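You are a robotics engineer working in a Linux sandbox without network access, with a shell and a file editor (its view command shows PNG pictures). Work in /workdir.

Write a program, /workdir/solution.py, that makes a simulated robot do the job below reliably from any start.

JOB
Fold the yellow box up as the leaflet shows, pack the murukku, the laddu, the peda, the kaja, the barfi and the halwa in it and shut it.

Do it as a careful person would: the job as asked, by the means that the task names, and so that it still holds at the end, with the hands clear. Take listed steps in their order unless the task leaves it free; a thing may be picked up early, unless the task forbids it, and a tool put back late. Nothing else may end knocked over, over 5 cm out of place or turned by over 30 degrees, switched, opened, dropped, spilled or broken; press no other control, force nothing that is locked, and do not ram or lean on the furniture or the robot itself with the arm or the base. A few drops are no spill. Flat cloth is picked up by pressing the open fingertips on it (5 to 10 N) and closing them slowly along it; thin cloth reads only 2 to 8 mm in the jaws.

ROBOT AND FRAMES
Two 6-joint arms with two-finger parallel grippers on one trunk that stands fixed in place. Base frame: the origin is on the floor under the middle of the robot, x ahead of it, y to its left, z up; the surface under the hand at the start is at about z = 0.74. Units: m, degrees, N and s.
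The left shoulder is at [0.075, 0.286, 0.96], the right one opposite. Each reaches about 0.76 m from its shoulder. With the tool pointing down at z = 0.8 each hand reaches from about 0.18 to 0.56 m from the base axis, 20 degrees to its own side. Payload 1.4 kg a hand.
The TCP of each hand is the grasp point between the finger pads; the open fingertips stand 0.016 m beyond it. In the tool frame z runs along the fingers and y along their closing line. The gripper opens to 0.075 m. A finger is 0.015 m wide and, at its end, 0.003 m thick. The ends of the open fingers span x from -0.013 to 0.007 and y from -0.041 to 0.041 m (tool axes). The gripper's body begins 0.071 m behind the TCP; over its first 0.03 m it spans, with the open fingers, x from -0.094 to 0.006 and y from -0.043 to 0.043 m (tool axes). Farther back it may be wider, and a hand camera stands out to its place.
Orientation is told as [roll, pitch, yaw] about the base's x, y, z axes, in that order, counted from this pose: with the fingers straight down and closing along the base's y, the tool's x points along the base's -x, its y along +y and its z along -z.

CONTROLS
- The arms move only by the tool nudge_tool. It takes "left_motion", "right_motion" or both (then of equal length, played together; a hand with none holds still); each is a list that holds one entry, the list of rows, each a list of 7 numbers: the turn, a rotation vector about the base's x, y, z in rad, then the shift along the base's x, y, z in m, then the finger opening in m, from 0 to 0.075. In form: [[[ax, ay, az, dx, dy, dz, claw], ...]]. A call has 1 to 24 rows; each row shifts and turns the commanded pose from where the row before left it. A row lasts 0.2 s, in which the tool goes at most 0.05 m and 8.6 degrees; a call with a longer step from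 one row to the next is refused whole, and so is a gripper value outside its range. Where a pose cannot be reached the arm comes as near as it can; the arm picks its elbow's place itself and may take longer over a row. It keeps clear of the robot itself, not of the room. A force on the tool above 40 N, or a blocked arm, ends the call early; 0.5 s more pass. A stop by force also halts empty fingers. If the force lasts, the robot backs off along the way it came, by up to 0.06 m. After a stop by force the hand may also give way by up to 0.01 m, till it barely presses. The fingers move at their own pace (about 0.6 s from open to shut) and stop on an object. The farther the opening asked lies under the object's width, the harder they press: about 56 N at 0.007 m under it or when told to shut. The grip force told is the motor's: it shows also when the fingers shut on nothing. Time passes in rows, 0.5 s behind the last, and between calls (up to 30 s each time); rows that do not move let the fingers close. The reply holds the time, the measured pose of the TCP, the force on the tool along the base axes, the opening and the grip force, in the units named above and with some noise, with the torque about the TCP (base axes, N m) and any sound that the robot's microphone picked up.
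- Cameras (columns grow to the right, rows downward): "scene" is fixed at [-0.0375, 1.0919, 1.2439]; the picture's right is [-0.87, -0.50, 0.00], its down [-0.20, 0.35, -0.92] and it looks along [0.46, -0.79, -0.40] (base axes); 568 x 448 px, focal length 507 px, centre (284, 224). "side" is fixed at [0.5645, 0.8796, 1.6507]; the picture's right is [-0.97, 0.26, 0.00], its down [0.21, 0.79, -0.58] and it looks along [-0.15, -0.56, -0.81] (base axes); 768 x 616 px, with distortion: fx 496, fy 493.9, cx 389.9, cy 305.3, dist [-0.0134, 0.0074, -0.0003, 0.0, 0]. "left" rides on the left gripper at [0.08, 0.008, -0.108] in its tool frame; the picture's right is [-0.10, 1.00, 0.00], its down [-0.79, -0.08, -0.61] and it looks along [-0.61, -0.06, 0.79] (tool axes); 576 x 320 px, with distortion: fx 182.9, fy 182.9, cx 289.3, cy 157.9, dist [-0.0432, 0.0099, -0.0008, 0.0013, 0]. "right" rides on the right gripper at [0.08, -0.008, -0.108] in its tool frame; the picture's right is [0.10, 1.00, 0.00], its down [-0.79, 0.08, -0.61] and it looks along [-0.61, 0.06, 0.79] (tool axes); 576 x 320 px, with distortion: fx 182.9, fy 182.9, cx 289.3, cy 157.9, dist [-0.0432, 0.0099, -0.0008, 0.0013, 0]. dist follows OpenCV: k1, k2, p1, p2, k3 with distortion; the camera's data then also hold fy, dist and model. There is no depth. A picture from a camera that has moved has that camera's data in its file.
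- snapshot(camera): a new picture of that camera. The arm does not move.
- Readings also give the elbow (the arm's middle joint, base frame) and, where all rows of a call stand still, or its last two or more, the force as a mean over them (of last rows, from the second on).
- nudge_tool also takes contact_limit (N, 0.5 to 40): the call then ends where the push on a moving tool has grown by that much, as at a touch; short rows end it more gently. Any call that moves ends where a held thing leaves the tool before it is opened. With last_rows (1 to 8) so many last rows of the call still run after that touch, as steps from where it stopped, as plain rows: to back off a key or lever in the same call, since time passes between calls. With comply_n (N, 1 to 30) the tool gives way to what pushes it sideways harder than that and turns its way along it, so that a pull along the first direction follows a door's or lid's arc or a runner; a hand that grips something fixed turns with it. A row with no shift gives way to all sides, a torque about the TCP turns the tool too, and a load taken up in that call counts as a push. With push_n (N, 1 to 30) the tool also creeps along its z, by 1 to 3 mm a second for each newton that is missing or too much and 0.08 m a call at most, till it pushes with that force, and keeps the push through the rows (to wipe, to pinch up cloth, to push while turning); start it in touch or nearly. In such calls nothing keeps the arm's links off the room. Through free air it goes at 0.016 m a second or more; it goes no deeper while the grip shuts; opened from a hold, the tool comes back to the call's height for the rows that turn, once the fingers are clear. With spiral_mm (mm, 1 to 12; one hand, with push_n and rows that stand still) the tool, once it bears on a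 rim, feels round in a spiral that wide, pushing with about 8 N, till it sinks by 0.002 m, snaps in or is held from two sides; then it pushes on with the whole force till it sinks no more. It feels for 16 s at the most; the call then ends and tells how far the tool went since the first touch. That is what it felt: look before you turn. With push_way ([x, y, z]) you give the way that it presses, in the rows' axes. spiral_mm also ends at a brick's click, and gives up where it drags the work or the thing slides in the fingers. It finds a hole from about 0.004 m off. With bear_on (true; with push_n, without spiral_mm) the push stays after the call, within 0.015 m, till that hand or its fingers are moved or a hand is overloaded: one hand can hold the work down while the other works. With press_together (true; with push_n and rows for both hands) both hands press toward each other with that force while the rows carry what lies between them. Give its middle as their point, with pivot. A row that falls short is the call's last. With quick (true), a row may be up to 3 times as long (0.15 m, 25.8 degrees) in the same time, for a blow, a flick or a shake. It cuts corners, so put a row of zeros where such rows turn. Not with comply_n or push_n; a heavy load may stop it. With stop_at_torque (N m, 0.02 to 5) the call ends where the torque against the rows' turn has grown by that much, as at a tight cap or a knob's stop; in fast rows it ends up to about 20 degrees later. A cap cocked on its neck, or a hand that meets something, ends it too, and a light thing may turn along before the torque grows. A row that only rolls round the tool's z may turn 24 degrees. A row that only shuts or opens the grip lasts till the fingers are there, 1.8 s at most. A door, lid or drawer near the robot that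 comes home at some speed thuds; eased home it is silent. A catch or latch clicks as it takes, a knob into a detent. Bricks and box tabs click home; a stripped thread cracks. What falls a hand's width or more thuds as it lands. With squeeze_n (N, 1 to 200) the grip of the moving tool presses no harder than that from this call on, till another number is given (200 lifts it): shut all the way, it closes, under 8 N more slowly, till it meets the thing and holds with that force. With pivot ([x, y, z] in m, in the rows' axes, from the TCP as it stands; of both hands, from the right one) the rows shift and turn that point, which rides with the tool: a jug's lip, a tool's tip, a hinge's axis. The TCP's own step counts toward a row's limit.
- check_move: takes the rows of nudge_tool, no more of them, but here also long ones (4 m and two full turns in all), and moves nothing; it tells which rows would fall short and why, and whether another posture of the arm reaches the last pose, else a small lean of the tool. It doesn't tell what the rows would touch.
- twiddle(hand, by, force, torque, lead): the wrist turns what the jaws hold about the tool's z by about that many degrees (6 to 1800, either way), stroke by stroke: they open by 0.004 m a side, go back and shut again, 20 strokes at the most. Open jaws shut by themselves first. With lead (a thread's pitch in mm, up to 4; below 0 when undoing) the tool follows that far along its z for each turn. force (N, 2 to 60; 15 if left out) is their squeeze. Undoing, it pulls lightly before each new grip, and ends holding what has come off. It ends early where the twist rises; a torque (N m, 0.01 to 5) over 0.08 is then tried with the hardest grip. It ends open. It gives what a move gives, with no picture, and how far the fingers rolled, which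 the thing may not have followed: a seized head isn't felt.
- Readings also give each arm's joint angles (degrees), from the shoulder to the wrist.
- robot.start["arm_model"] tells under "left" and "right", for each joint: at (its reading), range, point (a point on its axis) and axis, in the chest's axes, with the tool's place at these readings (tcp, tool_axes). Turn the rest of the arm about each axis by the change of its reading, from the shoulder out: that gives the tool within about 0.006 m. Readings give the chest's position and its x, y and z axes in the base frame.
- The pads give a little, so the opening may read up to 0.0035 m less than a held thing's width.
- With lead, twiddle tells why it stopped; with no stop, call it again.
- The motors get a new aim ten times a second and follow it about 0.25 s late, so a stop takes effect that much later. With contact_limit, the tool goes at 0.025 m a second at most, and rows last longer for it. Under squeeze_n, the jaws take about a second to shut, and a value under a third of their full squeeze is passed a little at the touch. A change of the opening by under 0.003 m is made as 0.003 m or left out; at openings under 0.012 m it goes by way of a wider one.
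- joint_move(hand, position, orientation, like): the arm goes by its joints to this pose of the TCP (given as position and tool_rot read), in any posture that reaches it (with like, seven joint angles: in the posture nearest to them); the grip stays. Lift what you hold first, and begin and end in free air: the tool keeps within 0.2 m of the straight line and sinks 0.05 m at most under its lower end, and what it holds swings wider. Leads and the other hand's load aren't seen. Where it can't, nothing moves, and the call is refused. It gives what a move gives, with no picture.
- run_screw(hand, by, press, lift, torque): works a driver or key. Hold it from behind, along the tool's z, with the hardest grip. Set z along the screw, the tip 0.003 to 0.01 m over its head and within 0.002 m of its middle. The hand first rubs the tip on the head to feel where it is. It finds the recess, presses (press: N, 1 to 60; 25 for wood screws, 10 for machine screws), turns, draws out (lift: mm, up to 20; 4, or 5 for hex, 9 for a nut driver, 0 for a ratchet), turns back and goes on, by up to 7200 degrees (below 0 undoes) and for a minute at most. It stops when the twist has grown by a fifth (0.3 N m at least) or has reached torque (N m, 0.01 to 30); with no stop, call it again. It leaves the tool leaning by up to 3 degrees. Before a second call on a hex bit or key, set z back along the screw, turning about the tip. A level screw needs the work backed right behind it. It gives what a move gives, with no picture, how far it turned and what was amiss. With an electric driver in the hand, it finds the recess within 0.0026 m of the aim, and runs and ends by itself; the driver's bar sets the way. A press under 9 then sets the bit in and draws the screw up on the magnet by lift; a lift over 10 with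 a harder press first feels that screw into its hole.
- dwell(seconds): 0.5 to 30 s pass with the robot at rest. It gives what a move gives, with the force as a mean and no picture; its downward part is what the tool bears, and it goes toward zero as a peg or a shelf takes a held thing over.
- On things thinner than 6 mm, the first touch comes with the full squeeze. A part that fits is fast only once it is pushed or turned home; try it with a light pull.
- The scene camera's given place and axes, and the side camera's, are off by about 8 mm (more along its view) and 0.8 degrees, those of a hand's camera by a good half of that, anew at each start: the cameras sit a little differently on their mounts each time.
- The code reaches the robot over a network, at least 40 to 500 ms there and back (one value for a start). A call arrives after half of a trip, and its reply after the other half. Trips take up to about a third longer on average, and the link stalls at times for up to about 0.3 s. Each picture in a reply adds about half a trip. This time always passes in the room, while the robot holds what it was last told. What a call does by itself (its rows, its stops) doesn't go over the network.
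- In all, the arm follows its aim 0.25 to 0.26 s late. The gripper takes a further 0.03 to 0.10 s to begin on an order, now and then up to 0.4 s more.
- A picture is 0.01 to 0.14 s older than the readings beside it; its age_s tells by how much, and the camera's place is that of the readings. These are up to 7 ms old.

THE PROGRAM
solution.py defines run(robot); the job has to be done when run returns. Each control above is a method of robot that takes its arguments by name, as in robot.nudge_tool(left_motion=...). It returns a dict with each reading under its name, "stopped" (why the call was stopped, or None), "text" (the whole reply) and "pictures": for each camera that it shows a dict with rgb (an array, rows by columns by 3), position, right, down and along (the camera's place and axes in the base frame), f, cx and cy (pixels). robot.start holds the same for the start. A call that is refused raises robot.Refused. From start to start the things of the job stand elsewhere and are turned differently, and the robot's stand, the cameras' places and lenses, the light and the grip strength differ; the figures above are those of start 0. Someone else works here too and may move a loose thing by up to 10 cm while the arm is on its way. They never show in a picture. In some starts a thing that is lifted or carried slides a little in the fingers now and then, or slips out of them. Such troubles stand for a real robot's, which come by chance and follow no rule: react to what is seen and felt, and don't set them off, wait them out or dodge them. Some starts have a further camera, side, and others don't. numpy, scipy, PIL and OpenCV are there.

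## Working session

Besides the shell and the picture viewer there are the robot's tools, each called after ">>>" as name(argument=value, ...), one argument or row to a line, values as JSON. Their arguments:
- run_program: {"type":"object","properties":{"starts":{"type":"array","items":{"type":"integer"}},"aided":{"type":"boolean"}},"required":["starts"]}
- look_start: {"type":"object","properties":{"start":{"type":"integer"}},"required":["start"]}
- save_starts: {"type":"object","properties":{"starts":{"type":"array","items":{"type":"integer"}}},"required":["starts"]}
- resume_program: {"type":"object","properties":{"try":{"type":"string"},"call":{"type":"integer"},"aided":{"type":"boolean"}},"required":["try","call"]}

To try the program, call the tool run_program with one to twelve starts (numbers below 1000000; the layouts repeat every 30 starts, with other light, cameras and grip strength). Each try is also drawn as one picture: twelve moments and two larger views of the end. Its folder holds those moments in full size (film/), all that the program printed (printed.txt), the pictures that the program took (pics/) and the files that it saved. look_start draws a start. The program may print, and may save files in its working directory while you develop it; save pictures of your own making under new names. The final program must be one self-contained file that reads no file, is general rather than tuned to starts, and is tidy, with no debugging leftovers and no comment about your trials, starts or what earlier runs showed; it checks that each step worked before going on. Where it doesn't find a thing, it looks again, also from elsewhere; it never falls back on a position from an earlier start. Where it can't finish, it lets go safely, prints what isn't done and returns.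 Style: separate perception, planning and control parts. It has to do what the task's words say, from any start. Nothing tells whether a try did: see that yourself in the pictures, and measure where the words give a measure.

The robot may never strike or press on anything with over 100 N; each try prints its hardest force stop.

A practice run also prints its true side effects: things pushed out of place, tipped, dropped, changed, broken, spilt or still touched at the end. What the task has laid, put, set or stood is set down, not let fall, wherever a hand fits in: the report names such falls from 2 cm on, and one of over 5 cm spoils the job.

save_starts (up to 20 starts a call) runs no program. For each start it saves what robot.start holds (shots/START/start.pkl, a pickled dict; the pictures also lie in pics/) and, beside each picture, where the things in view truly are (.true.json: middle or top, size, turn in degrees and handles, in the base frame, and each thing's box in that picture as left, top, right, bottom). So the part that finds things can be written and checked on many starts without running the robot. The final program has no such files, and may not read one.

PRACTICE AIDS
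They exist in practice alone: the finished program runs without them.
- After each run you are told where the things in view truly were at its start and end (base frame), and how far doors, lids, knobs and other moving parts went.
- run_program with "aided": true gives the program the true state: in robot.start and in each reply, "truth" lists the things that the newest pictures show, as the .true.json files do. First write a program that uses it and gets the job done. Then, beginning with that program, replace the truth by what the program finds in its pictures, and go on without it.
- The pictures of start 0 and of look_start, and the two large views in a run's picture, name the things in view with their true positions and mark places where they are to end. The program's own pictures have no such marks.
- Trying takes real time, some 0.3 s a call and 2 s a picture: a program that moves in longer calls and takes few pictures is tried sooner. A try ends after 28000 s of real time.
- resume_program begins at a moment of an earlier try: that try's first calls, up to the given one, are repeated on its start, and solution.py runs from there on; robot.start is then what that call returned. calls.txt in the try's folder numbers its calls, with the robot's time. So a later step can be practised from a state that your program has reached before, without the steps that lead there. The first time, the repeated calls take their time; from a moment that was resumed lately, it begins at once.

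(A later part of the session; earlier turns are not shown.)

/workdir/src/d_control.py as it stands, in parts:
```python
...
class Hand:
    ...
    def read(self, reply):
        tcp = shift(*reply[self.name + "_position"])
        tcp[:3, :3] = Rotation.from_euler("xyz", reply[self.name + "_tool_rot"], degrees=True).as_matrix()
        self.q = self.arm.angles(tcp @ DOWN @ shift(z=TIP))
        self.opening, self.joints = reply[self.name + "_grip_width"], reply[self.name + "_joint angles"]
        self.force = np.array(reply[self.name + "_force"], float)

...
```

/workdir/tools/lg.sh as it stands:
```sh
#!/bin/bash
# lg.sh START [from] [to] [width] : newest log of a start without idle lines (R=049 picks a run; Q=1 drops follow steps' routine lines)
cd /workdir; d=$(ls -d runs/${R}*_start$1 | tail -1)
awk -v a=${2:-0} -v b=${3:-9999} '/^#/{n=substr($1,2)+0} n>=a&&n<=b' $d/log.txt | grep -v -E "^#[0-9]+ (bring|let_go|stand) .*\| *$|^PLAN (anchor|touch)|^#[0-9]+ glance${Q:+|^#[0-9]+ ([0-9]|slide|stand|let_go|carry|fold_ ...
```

```bash
cd /workdir && cat src/e_job.py
```

```text
# ======================================================================== the job

# Wishes for the left hand's view (the right one mirrors it): lean ahead, lean to the left, yaw and distance.
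CALIBRATION = [(5, -10, -40, 0.3), (0, 0, -85, 0.24), (25, -25, -30, 0.26), (30, 0, 20, 0.3),
               (5, -25, 60, 0.25), (0, 0, 10, 0.34), (0, 15, -20, 0.22), (15, -5, -55, 0.21)]
OUTLOOKS = [(10, -12, -45, 0.28), (0, -5, -20, 0.33), (10, -25, -75, 0.3)]
# The poses that the box should have before it's worked on differ in how far ahead it lies.
NEAREST, NEAR, MIDDLE, FAR = 0.34, 0.365, 0.42, 0.445
LOWERED = {"back wall": 80.0, "lid": 56.0}


def spread(spans):
    """A doubt: all the ways in which some hinges may stand, each within its span of angles."""
    return dict(zip(spans, grid(*(np.arange(*span) for span in spans.values()))))


def about(box, names, span, step):
    return spread({name: (box.angles[name] - span, box.angles[name] + span + 1.0, step) for name in names})


def both(hinge, *span):
    return [spread({hand + hinge: span}) for hand in HANDS]


def front_doubt():
    """The front wall is latched, or it has sprung back from somewhere on its way."""
    stages = [(0, 0), (15, 0), (30, 2), (45, 4), (50, 15), (52, 32), (55, 50)]
    rows = [[Box.LATCHED[name] for name in FRONT]] + [(wall, *stage) for wall in range(5, 66, 4) for stage in stages]
    return dict(zip(FRONT, np.transpose(rows)))


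def lid_doubts():
    """The lid is down with its flap tucked in, or anywhere with its flap out. Each wing is inside the box or not."""
    totals = np.r_[182.0:166.0:-3.0, 176.0:18.0:-3.0]
    wall, wing = np.interp(totals, (19.0, 55.0, 95.0, 135.0), (5.0, 37.0, 65.0, 89.5)), np.where(totals > 135.0, 89.0, 56.0)
    flap = np.r_[[92.0] * 6, np.interp(totals[6:], (173.0, 176.0), (63.0, 45.0))]
    return ([{"back wall": wall, "lid": totals - wall, "tuck flap": flap, "left wing": wing, "right wing": wing}]
            + [{hand + " wing": (89.0, 56.0, 40.0, 20.0, 0.0)} for hand in HANDS])


class Job:
    """Takes the steps in their order, looks after each and repeats what did not work."""

    def __init__(self, rig):
        self.rig, self.planner = rig, Planner(rig.hands)
        self.box = self.tray = None
        self.doubts = []                    # how hinges may have changed since the last look
        self.loose, self.packed = {}, {}    # poses of sweets, in the base frame and in the box's
        self.lifted = set()                 # the sweets that have been in a hand
        self.bends = {}                     # how far hinges have been overbent
        self.wary = True

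    def steps(self):
        """For each step: its name, what does it, and the least angles that show it done."""
        steps = [("raise the " + name, functools.partial(self.raise_side, name), {name: 88.5}) for name in ("right side", "left side")]
        for name in ("right front ear", "left front ear", "right back ear", "left back ear"):
            steps.append(("fold the " + name, functools.partial(self.fold_ear, name), {name: 81.5}))
        return steps + [
            ("roll the front wall over", self.close_front, {"front wall": 84.0, "inner wall": 85.0}),
            ("raise the back wall", self.lift_lid, {"back wall": 28.0, "lid": 9.0}),
            ("fold the wings", self.crease_wings, {"left wing": 42.0, "right wing": 42.0}),
            ("fold the tuck flap", self.crease_tuck, {"tuck flap": 50.0}),
            ("pack the sweets", self.pack, None),
            ("lower the lid", self.lower_lid, LOWERED),
            ("tuck the flap in", self.tuck_in, {"lid": 76.0, "tuck flap": 85.0}),
            ("press the lid home", self.press_home, None)]

    def reached(self, goal, slack=0.0):
        return all(self.box.angles[name] > least - slack for name, least in goal.items())

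    def achieve(self, act, goal):
        if goal is None:
            return act()
        for failures, slack in enumerate((0.0, 0.0, 1.0, 3.0, 4.0, 5.0, 5.0)):
            if self.reached(goal, slack):
                return
            self.attempt(act, failures)
            self.look()
        if not self.reached(goal, 5.0):
            raise Failure("it did not work, though tried again and again")

    def attempt(self, act, failures):
        """Tells whether the act ran through. The more often it has failed, the more its plans are varied."""
        for hand in self.rig.hands:
            hand.variety = np.interp(failures, (0, 1, 5), (0.0, 0.1, 1.0))
        try:
            act()
            return True
        except Failure as failure:
            print("Trying again:", failure)
            self.rig.retreat()
            return False

    # ---- looking

    def take_views(self, targets, wish):
        for hand in self.rig.hands:
            hand.grip = 0.0
        self.rig.bring(self.planner.views(self.box, targets, wish), self.planner.blocks(self.box))
        return self.rig.views()

    def survey(self):
        """Find the blank, the tray and the leaflet, and calibrate the arms."""
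        views, self.box = self.rig.views(self.rig.robot.start), Box(shift(0.4, 0.1, TABLE_Z))
        for yaw in (10.0, -15.0, 30.0):
            for hand in self.rig.hands:
                hand.grip = 0.0
            self.rig.bring({hand: shift(0.32, 0.08 + 0.16 * hand.side, 0.96) @ leaning(5.0, 0.0, yaw) for hand in self.rig.hands}, [])
            views += self.rig.views()
            self.box = find_blank(views, self.box)[0]
            self.planner.furnish(leaflet=find_leaflet(views, self.box))
            views = []
            for wish in CALIBRATION:
                with contextlib.suppress(Failure):
                    views += self.take_views(apply(self.box.pose, [(0.0, 0.08, 0.0), (0.0, -0.1, 0.0)]), wish)
            (self.box, share), self.tray = find_blank(views, self.box), find_tray(views)
            note('survey', len(views), round(share, 2), np.round(find_leaflet(views, self.box), 2).tolist())  # DEV
            if len(views) >= 10 and share > 0.85 and self.tray is not None:
                return self.planner.furnish(self.tray, find_leaflet(views, self.box))
            views = []
        raise Failure("the blank and the tray were not found")

    def look(self):
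        """Find the box anew, with the hinges that are in doubt. If it fits poorly, doubt more of them and look from elsewhere."""
        points = self.box.edges(Box.moved_by([name for doubt in self.doubts for name in doubt] or ["floor"]))[0]
        target = (self.box.pose[:3, 3] + points.mean(0)) / 2
        best, top, tray = None, 0.55, None
        for wish in OUTLOOKS:
            with contextlib.suppress(Failure):
                views = self.take_views([target, target], wish)
                found, share = find_box(views, self.box, self.doubts)
                self.judge(views, found)  # DEV
                if share > top:
                    best, top, tray = found, share, find_tray(views)
            if top > 0.75:
                break
            settled = {"left side", "right side"}.union(self.box.held(), *self.doubts)
            self.doubts = self.doubts + [about(self.box, [name], 40, 4) for name, angle in self.box.angles.items() if abs(angle) > 8.0 and name not in settled]
        if best is None:
            raise Failure("the box was not found")
        self.box, self.doubts, self.tray = best, [], self.tray if tray is None else tray
        self.planner.furnish(self.tray)

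    def look_for_sweets(self):
        """Find every sweet that isn't known to be in the box, and check on those that are."""
        box, tray, views = self.box.pose[:3, 3], self.tray[:3, 3], []
        for targets, wish in (([box, tray - 0.05 * X], (0, 0, 0, 0.27)), ([box, tray + 0.06 * X], (10, 0, -20, 0.3)),
                              ([box, (box + tray) / 2], (0, -10, -60, 0.3)), ([(box + tray) / 2, tray], (10, 0, 20, 0.33))):
            with contextlib.suppress(Failure):
                views += self.take_views(targets, wish)
            found = gather_sweets(views, self.box, self.tray, self.sweets(), self.lifted)
            self.judge_sweets(found)  # DEV
            sure = {name for name, (doubt, _) in found.items() if doubt < 2.3}
            if len(sure | set(self.packed)) == len(SWEETS) and len(views) > 2:
                break
        self.loose = {}
        for name in sure | set(found) - set(self.packed):
            self.packed.pop(name, None)
            if self.box.holds(found[name][1]):
                self.packed[name] = inverse(self.box.pose) @ found[name][1]
            else:
                self.loose[name] = found[name][1]

    def sweets(self):
        return self.loose | {name: self.box.pose @ pose for name, pose in self.packed.items()}

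    def check_box(self, views):
        """Make sure that the box has not been moved, unless it has just been looked for because of that."""
        self.wary = not (self.wary and box_has_moved(views, self.box))
        self.judge_glance(views)  # DEV
        if not self.wary:
            raise Failure("the box is not where it was")

    # ---- getting ready

    def approach(self, goals, grips=(0.0, 0.0)):
        for hand, grip in zip(goals, grips):
            hand.grip = grip
        self.rig.bring({hand: hand.parked() for hand in self.rig.hands} | goals, self.planner.blocks(self.box))
        self.check_box([self.rig.view(hand) for hand in goals])

    def hover(self, plan, height=0.06):
        self.approach({hand: shift(z=height) @ path[0] for hand, path in plan.items()})

    def move_box(self, target):
        plan = self.planner.move(self.box, target)
        if self.box.braced():
            self.hover(plan, 0.04)
            self.doubts = both(" side", 76, 104, 3)
            carry(self.rig, self.box, target, plan)
        else:
            self.hover(plan)
            slide(self.rig, self.box, target, plan)
        self.box = self.box.at(target)

    def station(self, x, planning, *details, reluctance=1.8):
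        """Have the box lie about this far ahead, at a pose for which the step can be planned, and give that plan."""
        def plan_at(pose):
            plan = planning(self.box.at(pose), *details)
            if pose is not self.box.pose:
                self.planner.move(self.box, pose)
            return plan

        for moves in range(1, 5):
            pose, plan = first_plan(self.planner.places(self.box, x, reluctance * moves), plan_at)
            if pose is self.box.pose:
                return plan
            self.move_box(pose)
            self.look()
        raise Failure("the box does not come to lie where the hands have room")

    def overbend(self, name, first, rest):
        """How far to bend a hinge for it to come to this rest, going by where it came to rest the last time."""
        short = rest - self.box.angles[name]
        self.bends[name] = min(self.bends.get(name, first) + (short < 25.0) * np.clip(short / 0.6, 0.0, 10.0), first + 16.0)
        return self.bends[name]

    # ---- the steps

    def raise_side(self, name):
        plan = self.station(NEAR, self.planner.raise_side, name)
        self.hover(plan, 0.06 + 0.04 * (self.box.angles[name] > 30.0))
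        ears = [name.replace("side", end) for end in ("front ear", "back ear")]
        bend = self.overbend(name, 156.0, 92.0)
        box, self.box = self.box, self.box.folded({name: 92.0})
        self.doubts = [spread({name: (0, 110, 3)})] + [spread({ear: (-52, 20, 4)}) for ear in ears]
        raise_side(self.rig, box, name, bend, plan)

    def fold_ear(self, name):
        last = self.overbend(name, 162.0, 85.0)
        plan = self.station(MIDDLE if "front" in name else NEAR, self.planner.fold_ear, name, last)
        self.hover(plan)
        box, self.box = self.box, self.box.folded({name: sprung(last)})
        self.doubts = [spread({Box.PARENT[name]: (66, 112, 3)}), spread({name: (-50, 130, 3)})]
        fold_ear(self.rig, box, name, last, plan)

    def mend_ears(self, end):
        for name in (f"{hand} {end} ear" for hand in HANDS):
            self.achieve(functools.partial(self.fold_ear, name), {name: 79.0})

    def close_front(self):
        self.mend_ears("front")
        if self.box.angles["front wall"] < 12.0:
            plan = self.station(FAR, self.planner.tip_over)
            self.approach({hand: path[0] @ shift(z=-0.06) for hand, path in plan.items()}, [0.034])
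            self.box = self.box.folded({"front wall": 21.0})
            self.doubts = [spread({"front wall": (0, 50, 2)}), *both(" side", 70, 104, 3), *both(" front ear", 45, 112, 3)]
            tip_over(self.rig, plan)
            self.look()
        if not self.reached({"front wall": 12.0, "left front ear": 74.0, "right front ear": 74.0}):
            raise Failure("the front wall still lies flat, or an ear has come undone")
        if not self.reached({"left side": 89.0, "right side": 89.0}):
            self.move_box(self.box.pose)
            self.look()
        plan = self.station(FAR, self.planner.roll_front)
        self.hover(plan)
        self.doubts, self.rig.clicks = [front_doubt(), *both(" back ear", 60, 110, 3)], 0
        try:
            roll_front(self.rig, self.box, plan)
        finally:
            if self.rig.clicks > 1:
                self.box, self.doubts = self.box.folded(Box.LATCHED), self.doubts[1:]

    def lift_lid(self):
        self.mend_ears("back")
        target, plan = first_plan(self.planner.places(self.box, NEAR, 0.0), functools.partial(self.planner.lift_lid, self.box))
        _, helper = plan
        self.approach({helper: plan[helper][0] @ shift(z=-0.06)}, [0.04])
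        box, self.box = self.box.at(target), self.box.at(target).folded({"back wall": 40.0, "lid": 17.0})
        self.doubts = [spread({"back wall": (0, 70, 3), "lid": (0, 60, 5)}), *both(" back ear", 60, 110, 3)]
        lift_lid(self.rig, box, plan, self.planner.blocks(box.at(tilted(target, 17.0))))

    def crease_wings(self):
        plan = self.station(NEAREST, self.planner.crease_wings)
        self.approach({hand: path[0] for hand, path in plan.items()}, [BITE[0], BITE[0]])
        self.box = self.box.folded({"left wing": 56.0, "right wing": 56.0})
        self.doubts = [about(self.box, ("back wall", "lid"), 9, 3)] + both(" wing", 0, 100, 5)
        bite(self.rig, plan)

    def crease_tuck(self):
        plan = self.station(NEAREST, self.planner.crease_tuck, reluctance=3.0)
        self.approach({hand: path[0] for hand, path in plan.items()}, [BITE[0], 0.04])
        self.box = self.box.folded({"tuck flap": 65.0})
        self.doubts = [about(self.box, ("back wall", "lid"), 9, 3), spread({"tuck flap": (0, 110, 5)})]
        crease_tuck(self.rig, plan)

    def pack(self):
        self.look_for_sweets()
        failures = 0
        for _ in range(4 * len(SWEETS)):
            if self.loose and failures < 7:
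                failures = 0 if self.attempt(self.pack_next, failures) else failures + 1
                if failures or not self.loose:
                    self.look()
                    self.look_for_sweets()
        if len(self.packed) < len(SWEETS):
            raise Failure("not in the box: " + ", ".join(name for name in SWEETS if name not in self.packed))

    def pack_next(self):
        rig, name = self.rig, next(name for name in SWEETS if name in self.loose)
        (hand, path), = self.station(NEAREST, self.planner.pack, self.loose, self.packed, reluctance=4.0).items()
        hand.grip = min(SWEETS[name][0] + 0.026, WIDE)
        rig.bring({rig.other(hand): rig.other(hand).parked(), hand: path[0]}, self.planner.blocks(self.box))
        found = find_sweets(rig.view(hand), self.box, self.tray, self.sweets())
        self.judge_sweets({n: found[n] for n in found if n == name})  # DEV
        take = correction(name, self.loose[name], found.get(name)) @ path[:3]
        pick(rig, hand, take)
        if not hand.holding():
            raise Failure(f"the fingers have missed the {name}")
        self.lifted.add(name)
        try:
            card = [block.grown(0.018) for block in panel_blocks(self.box)] + [Block(self.box.pose, [-0.1, -0.11, 0.0], [0.1, 0.11, 0.06])]
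            rig.bring({hand: path[3]}, self.planner.blocks() + card, GENTLE)
            self.check_box([rig.view(hand)])
        except Failure:
            if hand.holding():
                rig.bring({hand: take[0]}, self.planner.blocks(self.box), GENTLE)
                put(rig, hand, take)
            raise
        if not hand.holding():
            raise Failure(f"the {name} is not in the fingers")
        put(rig, hand, path[3:])
        self.packed[name] = inverse(self.box.pose) @ path[5] @ inverse(path[2]) @ self.loose.pop(name)

    def lower_lid(self):
        plan = self.station(NEAREST, self.planner.lower_lid, reluctance=3.0)
        self.hover(plan, 0.04)
        box, self.box = self.box, self.box.folded({"back wall": 89.0, "lid": 68.0, "left wing": 89.0, "right wing": 89.0})
        self.doubts = lid_doubts()
        lower_lid(self.rig, box, plan)

    def tuck_in(self):
        self.achieve(self.lower_lid, LOWERED)
        plan = self.station(NEAREST, self.planner.tuck_in, reluctance=4.0)
        (worker, path), (helper, stops) = plan.items()
        self.approach({worker: path[0], helper: shift(z=0.06) @ stops[0]}, [0.036, 0.0])
        self.box = self.box.folded({"lid": 90.0, "tuck flap": 90.0})
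        self.doubts = lid_doubts()
        tuck_in(self.rig, self.box, plan)

    def press_lid(self):
        plan = self.station(NEAREST, self.planner.press_lid, reluctance=20.0)
        self.hover(plan)
        press_lid(self.rig, plan)

    def press_home(self):
        for failures in range(4):
            pressed = self.attempt(self.press_lid, failures)
            self.doubts = lid_doubts()
            self.look()
            if pressed and self.reached({"lid": 87.0, "tuck flap": 80.0, "left wing": 80.0, "right wing": 80.0}):
                return
        raise Failure("the lid does not stay shut")


def run(robot):
    job = Job(Rig(robot))
    steps = [("find the things", job.survey, None)] + job.steps()
    for number, (_, act, goal) in enumerate(steps):
        try:
            job.achieve(act, goal)
        except (Failure, robot.Refused) as failure:
            print(f"Not done: {', '.join(task for task, _, _ in steps[number:])} ({failure}).")
            job.rig.retreat()
            break
    else:
        print("The box is folded, packed and shut.")
    with contextlib.suppress(Failure):
        job.rig.bring({hand: hand.parked() for hand in job.rig.hands}, job.planner.blocks(job.box))
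```

```bash
cd /workdir && grep -n "^def \|^class \|    def " src/c_steps.py src/d_control.py src/c_plan.py; python3 - <<'P'
import re
s=open('/workdir/src/c_steps.py').read()
def fn(s,name):
    m=re.search(r'^( *)def '+name+r'\(.*?(?=^\1(?:def|class) |\Z)',s,re.S|re.M); print(m.group(0))
for n in ('places','tip_over','move'): fn(s,n)
d=open('/workdir/src/d_control.py').read()
for n in ('tip_over','take_front','tuck_in'): fn(d,n)
c=open('/workdir/src/c_plan.py').read()
for n in ('first_plan','pinch_poses'): fn(c+s,n)
P
```

```text
src/c_steps.py:21:def sprung(angle):
src/c_steps.py:26:def rocking(box, name, along):
src/c_steps.py:36:def side_stroke(box, name, axes, first, last):
src/c_steps.py:48:def ear_angles(box, name, last):
src/c_steps.py:52:def ear_stroke(box, name, axes, angles):
src/c_steps.py:61:def jam_risk(box, name, poses, angles):
src/c_steps.py:70:def front_stroke(box, axes, keys, depth):
src/c_steps.py:89:def front_keys(box):
src/c_steps.py:100:def front_pinches(box):
src/c_steps.py:106:def lid_course(box, totals):
src/c_steps.py:112:def lid_stroke(box, axes, side, totals):
src/c_steps.py:119:def bites(box, name, spots, slants, last):
src/c_steps.py:134:def wing_stroke(box, side, first, last):
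src/c_steps.py:157:def tuck_stroke(box, ahead, left, yaw, across):
src/c_steps.py:166:def sweet_blocks(sweets, without=()):
src/c_steps.py:171:def free_spots(packed):
src/c_steps.py:182:def transfers(hand, name, pose, spots, blocks):
src/c_steps.py:202:def correction(name, planned, found):
src/c_steps.py:211:def first_plan(poses, planning):
src/c_steps.py:219:class Planner:
src/c_steps.py:222:    def __init__(self, hands):
src/c_steps.py:227:    def furnish(self, tray=None, leaflet=None):
src/c_steps.py:235:    def blocks(self, box=None, without=()):
src/c_steps.py:238:    def places(self, box, x, reluctance):
src/c_steps.py:240:        def gaps(poses):
src/c_steps.py:254:    def views(self, box, targets, wish):
src/c_steps.py:266:    def move(self, box, target):
src/c_steps.py:269:    def slide(self, box, target):
src/c_steps.py:283:    def carry(self, box, target):
src/c_steps.py:295:    def with_hold(self, box, stroke, costs, force, touched, spots, swept=()):
src/c_steps.py:301:    def raise_side(self, box, name):
src/c_steps.py:312:    def fold_ear(self, box, name, last):
src/c_steps.py:322:    def tip_over(self, box):
src/c_steps.py:334:    def roll_front(self, box):
src/c_steps.py:345:    def lift_lid(self, box, target):
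src/c_steps.py:362:    def crease_wings(self, box):
src/c_steps.py:371:    def crease_tuck(self, box):
src/c_steps.py:380:    def pack(self, box, loose, packed):
src/c_steps.py:396:    def lower_lid(self, box):
src/c_steps.py:405:    def tuck_in(self, box):
src/c_steps.py:417:    def press_lid(self, box):
src/d_control.py:7:class Hand:
src/d_control.py:10:    def __init__(self, name, start):
src/d_control.py:25:    def restart(self):
src/d_control.py:33:    def read(self, reply):
src/d_control.py:40:    def pose(self):
src/d_control.py:47:    def learn_drag(self):
src/d_control.py:55:    def learn_height(self, pose):
src/d_control.py:62:    def tip(self):
src/d_control.py:65:    def holding(self):
src/d_control.py:68:    def goal(self):
src/d_control.py:71:    def postures(self):
src/d_control.py:74:    def add_row(self, q, push):
src/d_control.py:85:    def to(self, pose=None, grip=None, force=np.zeros(3), step=0.03, rows=1):
src/d_control.py:97:    def rise(self, height):
src/d_control.py:100:    def back_off(self):
src/d_control.py:103:    def parked(self):
src/d_control.py:106:    def swing(self, way):
src/d_control.py:115:class Rig:
src/d_control.py:118:    def __init__(self, robot):
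src/d_control.py:123:    def other(self, hand):
src/d_control.py:126:    def view(self, hand, reply=None):
src/d_control.py:130:    def views(self, reply=None):
src/d_control.py:133:    def play(self, rest=1, squeeze=FIRM):
src/d_control.py:156:    def push_on(self, rest=1, squeeze=FIRM):
src/d_control.py:171:    def recover(self, rows, stopped, short):
src/d_control.py:183:    def anchor(self, hand):
src/d_control.py:192:    def bring(self, goals, blocks, squeeze=FIRM):
src/d_control.py:204:    def retreat(self):
src/d_control.py:221:def follow(rig, hand, stroke, push, most, step, reached=0):
src/d_control.py:242:def bent_to(box, name, hand):
src/d_control.py:248:def stand(rig, poses):
src/d_control.py:257:def hold_down(rig, helper, pose):
src/d_control.py:263:def let_go(rig, helper):
src/d_control.py:268:def slide(rig, box, target, plan):
src/d_control.py:286:def carry(rig, box, target, plan):
src/d_control.py:299:def crease_side(rig, box, name, hand, stroke, bend):
src/d_control.py:310:def raise_side(rig, box, name, bend, plan):
src/d_control.py:352:def fold_ear(rig, box, name, last, plan):
src/d_control.py:364:def tip_over(rig, plan):
src/d_control.py:376:def roll_front(rig, box, plan):
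src/d_control.py:395:def pinch_home(rig, box, hand):
src/d_control.py:399:    def at(u, lean):
src/d_control.py:414:def take_front(rig, hand, pinch):
src/d_control.py:421:def lift_lid(rig, box, plan, blocks):
src/d_control.py:441:def bite(rig, plan):
src/d_control.py:448:def crease_tuck(rig, plan):
src/d_control.py:456:def pick(rig, hand, path):
src/d_control.py:464:def put(rig, hand, path):
src/d_control.py:472:def lower_lid(rig, box, plan):
src/d_control.py:488:def tuck_in(rig, box, plan):
src/d_control.py:501:def press_lid(rig, plan):
src/c_plan.py:6:class Failure(Exception):
src/c_plan.py:10:class Hitch(Failure):
src/c_plan.py:14:class Blocked(Failure):
src/c_plan.py:18:class Block:
src/c_plan.py:21:    def __init__(self, pose, low, high):
src/c_plan.py:25:    def grown(self, by):
src/c_plan.py:28:    def gaps(self, balls):
src/c_plan.py:33:def panel_block(box, name):
src/c_plan.py:37:def panel_blocks(box, without=()):
src/c_plan.py:41:def side_blocks(box, margin):
src/c_plan.py:55:def gripper_balls(opening):
src/c_plan.py:60:def arm_balls(arm, q, opening, mount=np.eye(4)):
src/c_plan.py:73:def ball_gaps(balls, others):
src/c_plan.py:80:class Postures:
src/c_plan.py:83:    def __init__(self, arm, q, opening=0.0, force=np.zeros(3)):
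src/c_plan.py:89:    def slack(self, blocks):
src/c_plan.py:97:    def slack_to(self, other):
src/c_plan.py:100:    def __getitem__(self, which):
src/c_plan.py:106:def leaning(ahead=0.0, left=0.0, yaw=0.0):
src/c_plan.py:111:def tilted(pose, angle):
src/c_plan.py:116:def merit(slack, enough=0.015):
src/c_plan.py:120:def finger_corners(height):
src/c_plan.py:127:def bulge(axes, way, height=0.0):
src/c_plan.py:132:class Options:
src/c_plan.py:135:    def __init__(self, hand, paths, costs, blocks, opening=0.0, force=np.zeros(3), keep=150):
src/c_plan.py:148:def best_one(choices, task):
src/c_plan.py:157:def best_pair(choices, task):
src/c_plan.py:174:def press_poses(pose, spots):
src/c_plan.py:183:def pinch_poses(spots, ways):
src/c_plan.py:190:def route(arm, start, goal, opening, blocks, other, margin):
src/c_plan.py:192:    def raised(q, heights):
src/c_plan.py:195:    def slack(q):
src/c_plan.py:216:def plan_moves(hands, goals, blocks):
src/c_plan.py:218:    def swept(hand, way):
    def places(self, box, x, reluctance):
        """Poses for the box about this far ahead and just clear of the tray, best first. Its own pose is among them."""
        def gaps(poses):
            shape = Box(poses, box.angles if box.angles["left side"] > 60.0 else {})
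            balls = np.pad(shape.edges(slice(None, None, 3))[0], ((0, 0), (0, 0), (0, 1)))
            beside = np.where(balls[..., 2] < TABLE_Z + 0.045, balls[..., 1] - self.tray_edge, 1.0)
            return np.min([beside] + [block.gaps(balls) for block in self.fixed], (0, 2))

        ys, rated = np.arange(0.0, 0.4, 0.004), []
        for ahead, yaw in itertools.product((0.0, -0.015, 0.015, -0.03, 0.03), (0.0, -10.0, 10.0)):
            poses = shift(x + ahead, ys, TABLE_Z) @ turn(Z, yaw)
            rated += list(poses[gaps(poses) > 0.026][:13:6])
        rated += [box.pose] * bool(gaps(box.pose[None])[0] > 0.0)
        return sorted(rated, key=lambda pose: abs(pose[0, 3] - x) / 0.015 + abs(pose[1, 3]) / 0.03 + abs(bearing(*pose[:2, 0])) / 7.0
                      - reluctance * (pose is box.pose) + 4.0 * self.hands[0].variety * DICE.random())[:24]


    def tip_over(self, box):
        """One hand takes the box by a front ear and tips it over the front wall's hinge."""
        hinge, options = box.frame("front wall", 0.0), []
        moves = hinge @ turn(Y, np.linspace(0.0, 50.0, 11)) @ inverse(hinge)
        pinches = np.concatenate([box.frame(hand.name + " front ear") @ pinch_poses(
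            [(r, -hand.side * 0.017) for r in (0.03, 0.044)], hand.side * 90 + np.arange(-45, 46, 15)) for hand in self.hands])
        for hand in self.hands:
            free = Options(hand, pinches[:, None] @ shift(z=np.array([0.0, -0.06])), np.zeros(len(pinches)), self.blocks(box), 0.034)
            costs = 0.5 * (3.0 + free.paths[:, 0, 2, 2]) - free.scores
            options.append(Options(hand, moves @ free.paths[:, :1], costs, self.blocks(), force=-6.0 * Z))
        return best_one(options, "tip the box")


    def move(self, box, target):
        return self.carry(box, target) if box.braced() else self.slide(box, target)


def tip_over(rig, plan):
    (hand, path), = plan.items()
    hand.to(path[0], step=0.012).to(rows=1).to(grip=0.0, rows=5).to(force=-6.0 * Z, rows=2)
    for pose in path[1:]:
        hand.to(pose, force=-6.0 * Z, rows=2)
    rig.play(squeeze=25.0)
    for pose in path[-2::-1]:
        hand.to(pose, force=-4.0 * Z)
    hand.to(rows=3).to(grip=0.034, rows=3).back_off()
    rig.play(squeeze=25.0)



def take_front(rig, hand, pinch):
    hand.to(pinch, step=0.012).to(rows=1).to(grip=0.0, rows=6)
    rig.play()
    if not hand.holding():
        raise Failure("the jaws have missed the front wall")



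def tuck_in(rig, box, plan):
    (worker, path), (helper, (behind, stop)) = plan.items()
    helper.to(behind, step=0.015).to(stop, rows=3)
    rig.play()
    for pose, (*_, push, press) in zip(path[1:], TUCK[1:]):
        worker.to(pose, force=push * box.pose[:3, 0] - press * Z, rows=3)
        helper.to(stop, force=-0.8 * push * box.pose[:3, 0], rows=3)
        rig.push_on()
    helper.to(rows=2).to(behind, rows=2).rise(0.06)
    worker.to(grip=worker.grip + 0.006, force=worker.push, rows=3).to(rows=3).rise(0.06)
    rig.play()



def first_plan(poses, planning):
    """The first of these poses of the box for which a plan is found, and that plan."""
    for pose in poses:
        with contextlib.suppress(Failure):
            return pose, planning(pose)
    raise Failure("the hands have no room, wherever the box lies")



def pinch_poses(spots, ways):
    """In a panel's frame, poses of jaws round it: their tips at one of the spots and pointing one of the ways."""
    spot, way, flip = grid(range(len(spots)), ways, (0, 180))
    r, t = np.array(spots)[spot.astype(int)].T
    return shift(r, t) @ turn(Z, way) @ turn(Y, 90.0) @ turn(Z, 90.0 + flip)
```

```bash
cd /workdir && R=076 tools/lg.sh 50 560 640 200 | grep -v "bring\|glance" | cut -c1-230 | head -70
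```

```text
#563 LOOK 289/307 349,215,7 e -1,-1,1 
#567 SWEETS
#567 DONE pack the sweets t=1198 real=1351 cpu=157
PLAN lower the lid l3:0.47 r9:0.53 gap 69
PLAN move the box l0:0.99 r1:0.99 gap 94
PLAN move the box l0:0.99 r1:0.99 gap 94
#571 carry l -24,118,36 e 10,-4,1 F 4,2,2 r -51,-90,36 e -2,-6,-1 F 2,-1,0 | 321,216,-2 ls=92
#572 carry l -21,140,86 e 1,1,-2 F -1,-1,-2 r -54,-111,86 e -1,-1,-1 F 0,0,-1
#576 LOOK 306/322 319,217,-2 e -1,-1,0 ls=91(-1) rs=91(-0)
PLAN lower the lid l9:0.58 r9:0.58 gap 67
#581 1 s5.5 l 198,124,109 e 2,3,-3 F 2,0,0 r 197,-123,109 e 2,-4,-1 F -3,-4,-1
#582 2 s5.5 l 191,103,115 e 1,-1,-3 F 3,3,0 r 191,-103,115 e 1,1,2 F -2,-7,-1 | lw=80 rw=84
#583 3 s5.5 l 191,94,116 e 2,-2,-3 F 2,5,0 r 191,-94,116 e 0,0,2 F -3,-9,-1 | 321,217,-3 lw=94 rw=96
#584 3 s5.3 l 191,94,116 e 2,-3,-3 F 4,6,0 r 191,-94,116 e 0,-1,1 F -3,-9,-1
#585 7 s5.0 l 125,94,147 e 3,-1,-4 F 0,3,-1 r 125,-94,147 e 1,-1,0 F 4,-1,1 | 318,216,-2 bw=53 lw=92 l=20
#586 10 s5.0 l 68,94,148 e 1,-1,-5 F 2,4,0 r 68,-94,148 e -2,-2,-3 F 2,0,1 | lbe=89 l=27 rbe=89 rw=95
#587 13 s5.2 l 11,89,129 e 7,3,-3 F 0,4,1 r 11,-90,129 e 4,-8,-4 F 1,-3,2 | 314,215,-2 lbe=90 lw=91 l=30 rbe=90 rw=94
#588 15 s6.5 l -17,89,107 e 4,1,-3 F 2,7,1 r -17,-89,107 e 4,-9,-6 F 2,-3,1 | 305,214,-1 l=47 rw=96
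#589 18 s7.7 l -35,89,66 e 5,1,-1 F 0,7,2 r -35,-89,66 e 3,-8,-4 F 1,-7,2 | 303,214,-1 lw=92 l=72 rw=100
#590 lower_lid l -35,114,116 e 2,2,-3 F -1,0,-2 r -35,-114,116 e -1,0,0 F 0,0,-2 | 302,215,-2 lw=90 rw=90
#594 LOOK 306/314 301,216,-2 e 1,-1,0 bw=90 l=73(+1) tf=59(-3) lw=89(-1) rw=89(-1)
#594 DONE lower the lid t=1252 real=1431 cpu=164
PLAN tuck the flap in l11:0.55 r71:0.68 gap 13
PLAN move the box l0:0.99 r1:0.99 gap 93
PLAN move the box l0:0.99 r1:0.99 gap 93
#599 carry l 36,99,36 e 5,5,1 F -1,6,1 r 42,-111,36 e -10,-9,0 F -3,-7,0 | 334,196,-7 ls=91 lw=89
#600 carry l 35,121,86 e 2,2,-2 F 0,-1,0 r 43,-133,86 e -3,0,-1 F 0,0,-1
#604 LOOK 300/323 334,197,-7 e 2,0,0 ls=90(-1) rs=91(-1)
PLAN tuck the flap in l11:0.42 r71:0.73 gap 14
PLAN move the box l0:0.99 r1:0.99 gap 75
PLAN move the box l0:0.99 r1:0.99 gap 75
#609 carry l -24,126,36 e 5,0,0 F 2,4,2 r 0,-82,36 e 4,-13,-1 F -1,-7,1 | 325,205,-4
#610 carry l -27,148,86 e 2,2,-3 F 0,0,-1 r 3,-104,86 e -1,-1,-2 F 0,1,-1 | ls=90 lw=88 l=74
#614 LOOK 304/325 325,206,-4 e 2,-1,0 ls=90(-1) rs=91(-1)
PLAN tuck the flap in l11:0.47 r46:0.75 gap 27
#620 tuck_in r 102,0,30 e 3,-7,-3 F 3,3,0
#621 push_on l -60,40,139 e 1,1,-2 F 2,0,0 g36 r 102,0,30 e 3,-6,-3 F 4,5,-1
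#622 push_on l -68,40,109 e -5,1,-5 F -1,0,1 g36 r 102,0,30 e 3,-6,-4 F 3,4,-2
#623 push_on l -60,40,99 e -2,2,-3 F -3,0,5 g36 r 102,0,30 e -3,-4,-4 F 5,3,-1 | 324,205,-4 l=76
#624 push_on l -50,40,94 e -14,2,-9 F -8,1,0 g36 r 102,0,30 e -3,-3,-4 F 8,2,0 | tf=66
#625 push_on l -52,40,83 e -13,3,-9 F -5,0,5 g36 r 102,0,30 e -4,-3,-4 F 4,1,0 | 325,206,-4 tf=54
#626 push_on l -55,40,73 e -8,3,-5 F -6,0,10 g36 r 102,0,30 e -3,-3,-4 F 2,1,0 | bw=88 tf=32
#627 push_on l -58,40,69 e -2,3,-4 F -3,0,2 g36 r 102,0,30 e -1,-3,-3 F -1,-2,-1 | 325,206,-5 tf=28
#628 push_on l -62,40,61 e 2,3,1 F -2,1,8 g36 r 102,0,30 e 5,1,5 F 0,-1,-2
#629 push_on l -65,40,53 e 5,3,6 F -3,3,14 g36 r 102,0,30 e 5,1,5 F 0,1,-1 | bw=87 tf=6
#630 tuck_in l -65,40,113 e 2,2,-2 F 0,0,-2 g42 r 114,0,90 e 0,3,6 F -1,-1,0 | 326,205,-5 bw=88 l=90 tf=14
#635 LOOK 282/349 330,205,-5 e 6,-1,0 bw=90 l=88(-2) tf=45(+30) lw=89(+1) rw=89(+1)
PLAN tuck the flap in l11:0.51 r46:0.73 gap 27
#640 tuck_in r 102,0,30 e 3,-6,-4 F 3,4,-1
```

```bash
cd /workdir && sed -n 1,20p src/c_steps.py && sed -n 157,165p src/c_steps.py && sed -n 396,425p src/c_steps.py && sed -n 472,487p src/d_control.py && R=076 tools/lg.sh 50 640 760 200 | grep -v "bring\|glance" | cut -c1-200 | head -40
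```

```text
# A push on a flap: the poses, the way of the push, the force that goes with it besides, and the openings.
Stroke = collections.namedtuple("Stroke", "poses ways forces grips")

FRONT = ("front wall", "wall top", "inner wall")
FRONT_EARS = ("left front ear", "right front ear")
HOLD, PIN = 15.0, 18.0      # N with which one hand holds the floor down, and against a hard push
SIDE_KEYS = [0, 0, 0, 0, 14, 35, 60, 90, 115, 140]      # the angles of a side at which the hands' room is checked
# Keys of the front wall's way up and over the ears; see front_stroke.
ROLL = [(85, 8, 7, 1, 1, 0, 0, 0), (90, 14, 13, 1, 1.5, 0, 0, 0), (90, 50, 13, 1, 2, 0, 0.04, 0), (88, 78, 13, 0.5, 0, 2, 0.06, 0),
        (88, 90, 30, 0.5, 0, 2, 0.048, 0), (89, 90, 57, 0, 0, 2, 0.033, 0)]
# Once the wall top is creased it no longer takes the front wall along, so the near finger has to push that upright.
ROLL_CREASED = [(70, 76, 26, 0, 0.5, 0.5, 0.064, 18), (88, 72, 22, -2.5, 0, 1, 0.042, 18), (88, 90, 30, -2, 0, 2, 0.042, 4), ROLL[-1]]
BITE = np.r_[0.064, 0.064, 0.026, np.zeros(7), 0.026, 0.026]                # the openings along the path of a bite
# The tuck flap's way in: the angles of lid and flap, mm from the flap's hinge, the share of the lean, N ahead and N down.
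TUCK = np.array([(48, 49, 25, 1.0, 0.0, 0.0), (58, 54, 25, 1.0, 0.0, 0.0), (67, 64, 25, 1.0, 0.0, 1.0), (68, 90, 25, 1.0, 2.5, 1.0),
                 (69, 116, 25, 1.0, 4.5, 1.0), (73, 116, 25, 1.0, 4.0, 4.0), (77, 112, 23, 0.95, 3.0, 5.0),
                 (81, 104, 12, 0.35, 1.5, 5.5), (87, 45, 2, 0.0, 0.0, 6.0), (90, 0, 5, -0.1, 0.0, 7.0)])
SLOTS = np.array([(u, v) for u in (-0.028, 0.042) for v in (-0.054, 0.0, 0.054)])   # places for sweets in the box


def tuck_stroke(box, ahead, left, yaw, across):
    """The near finger pushes the tuck flap in; then the hand turns upright, so that the far one pushes the lid down."""
    lid, tuck, reach, lean, push, press = TUCK.T
    flap = box.folded({"back wall": 90.0, "lid": lid, "tuck flap": tuck}).frame("tuck flap")
    axes = box.pose @ leaning(ahead * lean, left, yaw)
    points = (flap @ shift(reach / 1000, across, -CARD / 2))[..., :3, 3] - 0.018 * np.sign(yaw)[..., None] * axes[..., :3, 1]
    return Stroke(placed(axes, points), None, np.outer(push, box.pose[:3, 0]) - np.outer(press, Z), np.full(len(lid), 0.036))


    def lower_lid(self, box):
        first, last = grid((12, 20, 28, 36), (4, 12, 20))
        options = []
        for hand in self.hands:
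            stroke, course = wing_stroke(box, hand.side, first[:, None], last[:, None])
            blocks = self.blocks(course, (hand.name + " wing", hand.name + " side", "lid"))
            options.append(Options(hand, stroke.poses, 1.0 + stroke.poses[:, :, 2, 2].mean(1), blocks, 0.0, stroke.forces + 6.0 * stroke.ways))
        return best_pair([options], "lower the lid")

    def tuck_in(self, box):
        """One hand stands behind the box as a stop while the other tucks the flap in."""
        ahead, left, yaw, across = (column[:, None] for column in grid((25, 32), (-12, 0, 12), (-90, 90), (-0.04, 0.0, 0.04)))
        stroke = tuck_stroke(box, ahead, left, yaw, across)
        costs = (np.abs(left) / 60 + 3.0 * np.abs(across) + (32 - ahead) / 70)[:, 0]
        back = box.pose[:3, 0]
        axes = box.pose @ leaning(*grid((0, 8, 16), (-25, -12, 0, 12, 25), (-60, -30, 0, 30, 60)))
        stops = placed(axes, apply(box.pose, [0.089, 0.0, 0.03]) + np.maximum(bulge(axes, -back), bulge(axes, -back, 0.024)) * back)
        stops = np.stack([shift(*(0.012 * back)) @ stops, stops], 1)
        return best_pair([(Options(worker, stroke.poses, costs, self.blocks(), stroke.grips, stroke.forces),
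                           Options(helper, stops, 1.0 + axes[:, 2, 2], self.blocks())) for worker, helper in self.pairs], "tuck the flap in")

    def press_lid(self, box):
        """Both hands press on the shut lid's front corners, where the flap and the wings stiffen it."""
        options = []
        for hand in self.hands:
            poses, costs = press_poses(box.pose @ shift(z=0.05), [(-0.062, 0.06 * hand.side), (-0.05, 0.075 * hand.side)])
            options.append(Options(hand, poses[:, None], costs, self.blocks(), force=-7.0 * Z))
        return best_pair([options], "press the lid")


def lower_lid(rig, box, plan):
    """Squeeze the wings in between two fingertips and swing the lid down until they stick inside the sides."""
    strokes, squeeze = {hand: wing_stroke(box, hand.side, 0.0, 0.0)[0] for hand in plan}, 5.5
    for part in ([0, 1], [2], [3], [3], [4, 5, 6, 7], [8, 9, 10], [11, 12, 13], [14, 15], [16, 17, 18]):
        for (hand, path), k in itertools.product(plan.items(), part):
            hand.to(path[k], force=strokes[hand].forces[k] + squeeze * strokes[hand].ways[k], rows=3)
        rig.tag = f'{part[-1]} s{squeeze:.1f}'  # DEV
        rig.play()
        if part[-1] > 2:
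            short = sum(strokes[hand].ways[-1] @ (path[part[-1], :3, 3] - hand.tip()) for hand, path in plan.items())
            squeeze = np.clip(squeeze + 120.0 * short, 3.0, 9.0)
    for hand, path in plan.items():
        hand.to(rows=4).to(shift(*(-0.025 * strokes[hand].ways[-1])) @ path[-1], rows=3).rise(0.05)
    rig.play()


#640 tuck_in r 102,0,30 e 3,-6,-4 F 3,4,-1
#641 push_on l -60,40,139 e 1,2,-2 F 1,-2,0 g36 r 102,0,30 e 3,-6,-5 F 4,3,0
#642 push_on l -68,40,109 e -5,1,-5 F 1,0,1 g36 r 102,0,30 e 3,-6,-5 F 3,4,-1
#643 push_on l -60,40,99 e 12,4,4 F 0,0,1 g36 r 102,0,30 e -5,-5,-6 F 4,2,0 | 324,206,-5 tf=16
#644 push_on l -50,40,94 e 28,7,15 F -1,1,-1 g36 r 102,0,30 e -22,-2,-7 F 2,2,0 | 310,211,-5 tf=17
#645 push_on l -52,40,83 e 12,7,2 F -1,0,1 g36 r 102,0,30 e -22,-2,-7 F 1,1,-1
#646 push_on l -55,40,73 e 4,8,-3 F 0,0,2 g36 r 102,0,30 e -18,-4,-8 F 1,2,-1 | tf=18
#647 push_on l -58,40,69 e 6,8,-4 F -1,0,1 g36 r 102,0,30 e -13,-3,-8 F 0,0,-1
#648 push_on l -62,40,61 e 8,8,-1 F -1,1,6 g36 r 102,0,30 e -4,-2,-4 F 0,1,-1 | tf=14
#649 push_on l -65,40,53 e 11,8,4 F -1,3,12 g36 r 102,0,30 e -4,-2,-4 F 0,1,-1 | l=91
#650 tuck_in l -65,40,113 e 3,3,-2 F 0,0,-2 g42 r 114,0,90 e -2,-2,-9 F -1,0,0 | 308,211,-5 l=90 tf=12
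#655 LOOK 287/340 312,211,-5 e 5,-1,0 bw=90 l=88(-2) tf=45(+33) lw=89(+1) rw=89(+1)
PLAN tuck the flap in l11:0.15 r46:0.64 gap 28
#660 tuck_in r 102,0,30 e 3,-6,-4 F 3,3,0
#661 push_on l -60,40,139 e 0,1,-2 F 1,0,1 g36 r 102,0,30 e 3,-6,-4 F 2,3,-1
#662 push_on l -68,40,109 e -3,1,-4 F 1,-1,0 g36 r 102,0,30 e 3,-6,-4 F 3,3,-1
#663 push_on l -60,40,99 e 12,4,4 F 0,0,1 g36 r 102,0,30 e -5,-5,-4 F 3,2,1 | 306,211,-5 tf=13
#664 push_on l -50,40,94 e 26,7,13 F -1,1,-0 g36 r 102,0,30 e -20,-1,-4 F 3,2,1 | 293,215,-5 tf=14
#665 push_on l -52,40,83 e 11,7,0 F 0,-1,2 g36 r 102,0,30 e -21,-1,-4 F 1,3,1
#666 push_on l -55,40,73 e 3,7,-4 F 1,0,2 g36 r 102,0,30 e -17,-3,-5 F 0,0,-1 | tf=15
#667 push_on l -58,40,69 e 6,8,-5 F 0,0,1 g36 r 102,0,30 e -13,-3,-5 F 0,0,0 | 292,215,-5 tf=14
#668 push_on l -62,40,61 e 9,8,-1 F 0,1,7 g36 r 102,0,30 e -4,-2,-3 F -1,0,-1 | tf=10
#669 push_on l -65,40,53 e 11,8,3 F 0,2,13 g36 r 102,0,30 e -3,-1,-2 F 0,0,-1 | bw=87 l=92 tf=-12
#670 tuck_in l -65,40,113 e 2,3,-2 F 0,1,-1 g42 r 114,0,90 e -1,-1,1 F 0,1,-1 | 291,216,-4 l=91 tf=3
#675 LOOK 288/346 294,217,-4 e 4,-1,0 bw=90 l=89(-2) tf=45(+40) lw=89(+1) rw=89(+1)
PLAN tuck the flap in l25:0.77 r45:-0.22 gap 13
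PLAN move the box l0:0.94 r11:0.80 gap 120
PLAN move the box l19:0.92 r6:0.95 gap 92
#680 carry l 38,108,36 e -2,0,-3 F -1,1,-0 r 54,-101,36 e 1,4,3 F -2,-5,-1 | 334,216,-1
#681 carry l 36,130,86 e 1,1,-3 F 1,-1,-2 r 56,-123,86 e -1,-1,0 F 1,0,-1
#685 LOOK 298/366 335,217,-1 e 3,0,0 tf=45(+40) ls=90(-0) rs=91(-1)
PLAN tuck the flap in l5:0.29 r71:0.56 gap 23
#690 tuck_in r 105,0,30 e 4,-6,-4 F 3,3,-1
#691 push_on l -60,42,139 e 1,2,-3 F 2,-1,0 g36 r 105,0,30 e 4,-5,-3 F 5,4,-1
#692 push_on l -68,42,109 e -3,2,-5 F 0,-1,1 g36 r 105,0,30 e 4,-5,-3 F 3,3,-0
#693 push_on l -60,42,99 e 11,7,2 F -1,1,1 g36 r 105,0,30 e -1,-4,-3 F 5,3,1 | 332,217,-1 bw=88 tf=6
#694 push_on l -50,42,94 e 25,11,11 F -2,0,0 g36 r 105,0,30 e -16,2,-4 F 3,2,1 | 318,221,0
#695 push_on l -52,42,83 e 12,10,0 F 0,0,2 g36 r 105,0,30 e -18,2,-4 F 2,1,0 | 317,221,0
#696 push_on l -55,42,73 e 5,11,-5 F 0,-1,1 g36 r 105,0,30 e -15,0,-5 F 1,2,0 | tf=7
#697 push_on l -58,41,69 e 9,11,-5 F 0,0,2 g36 r 105,0,30 e -11,-2,-6 F 0,0,0
```

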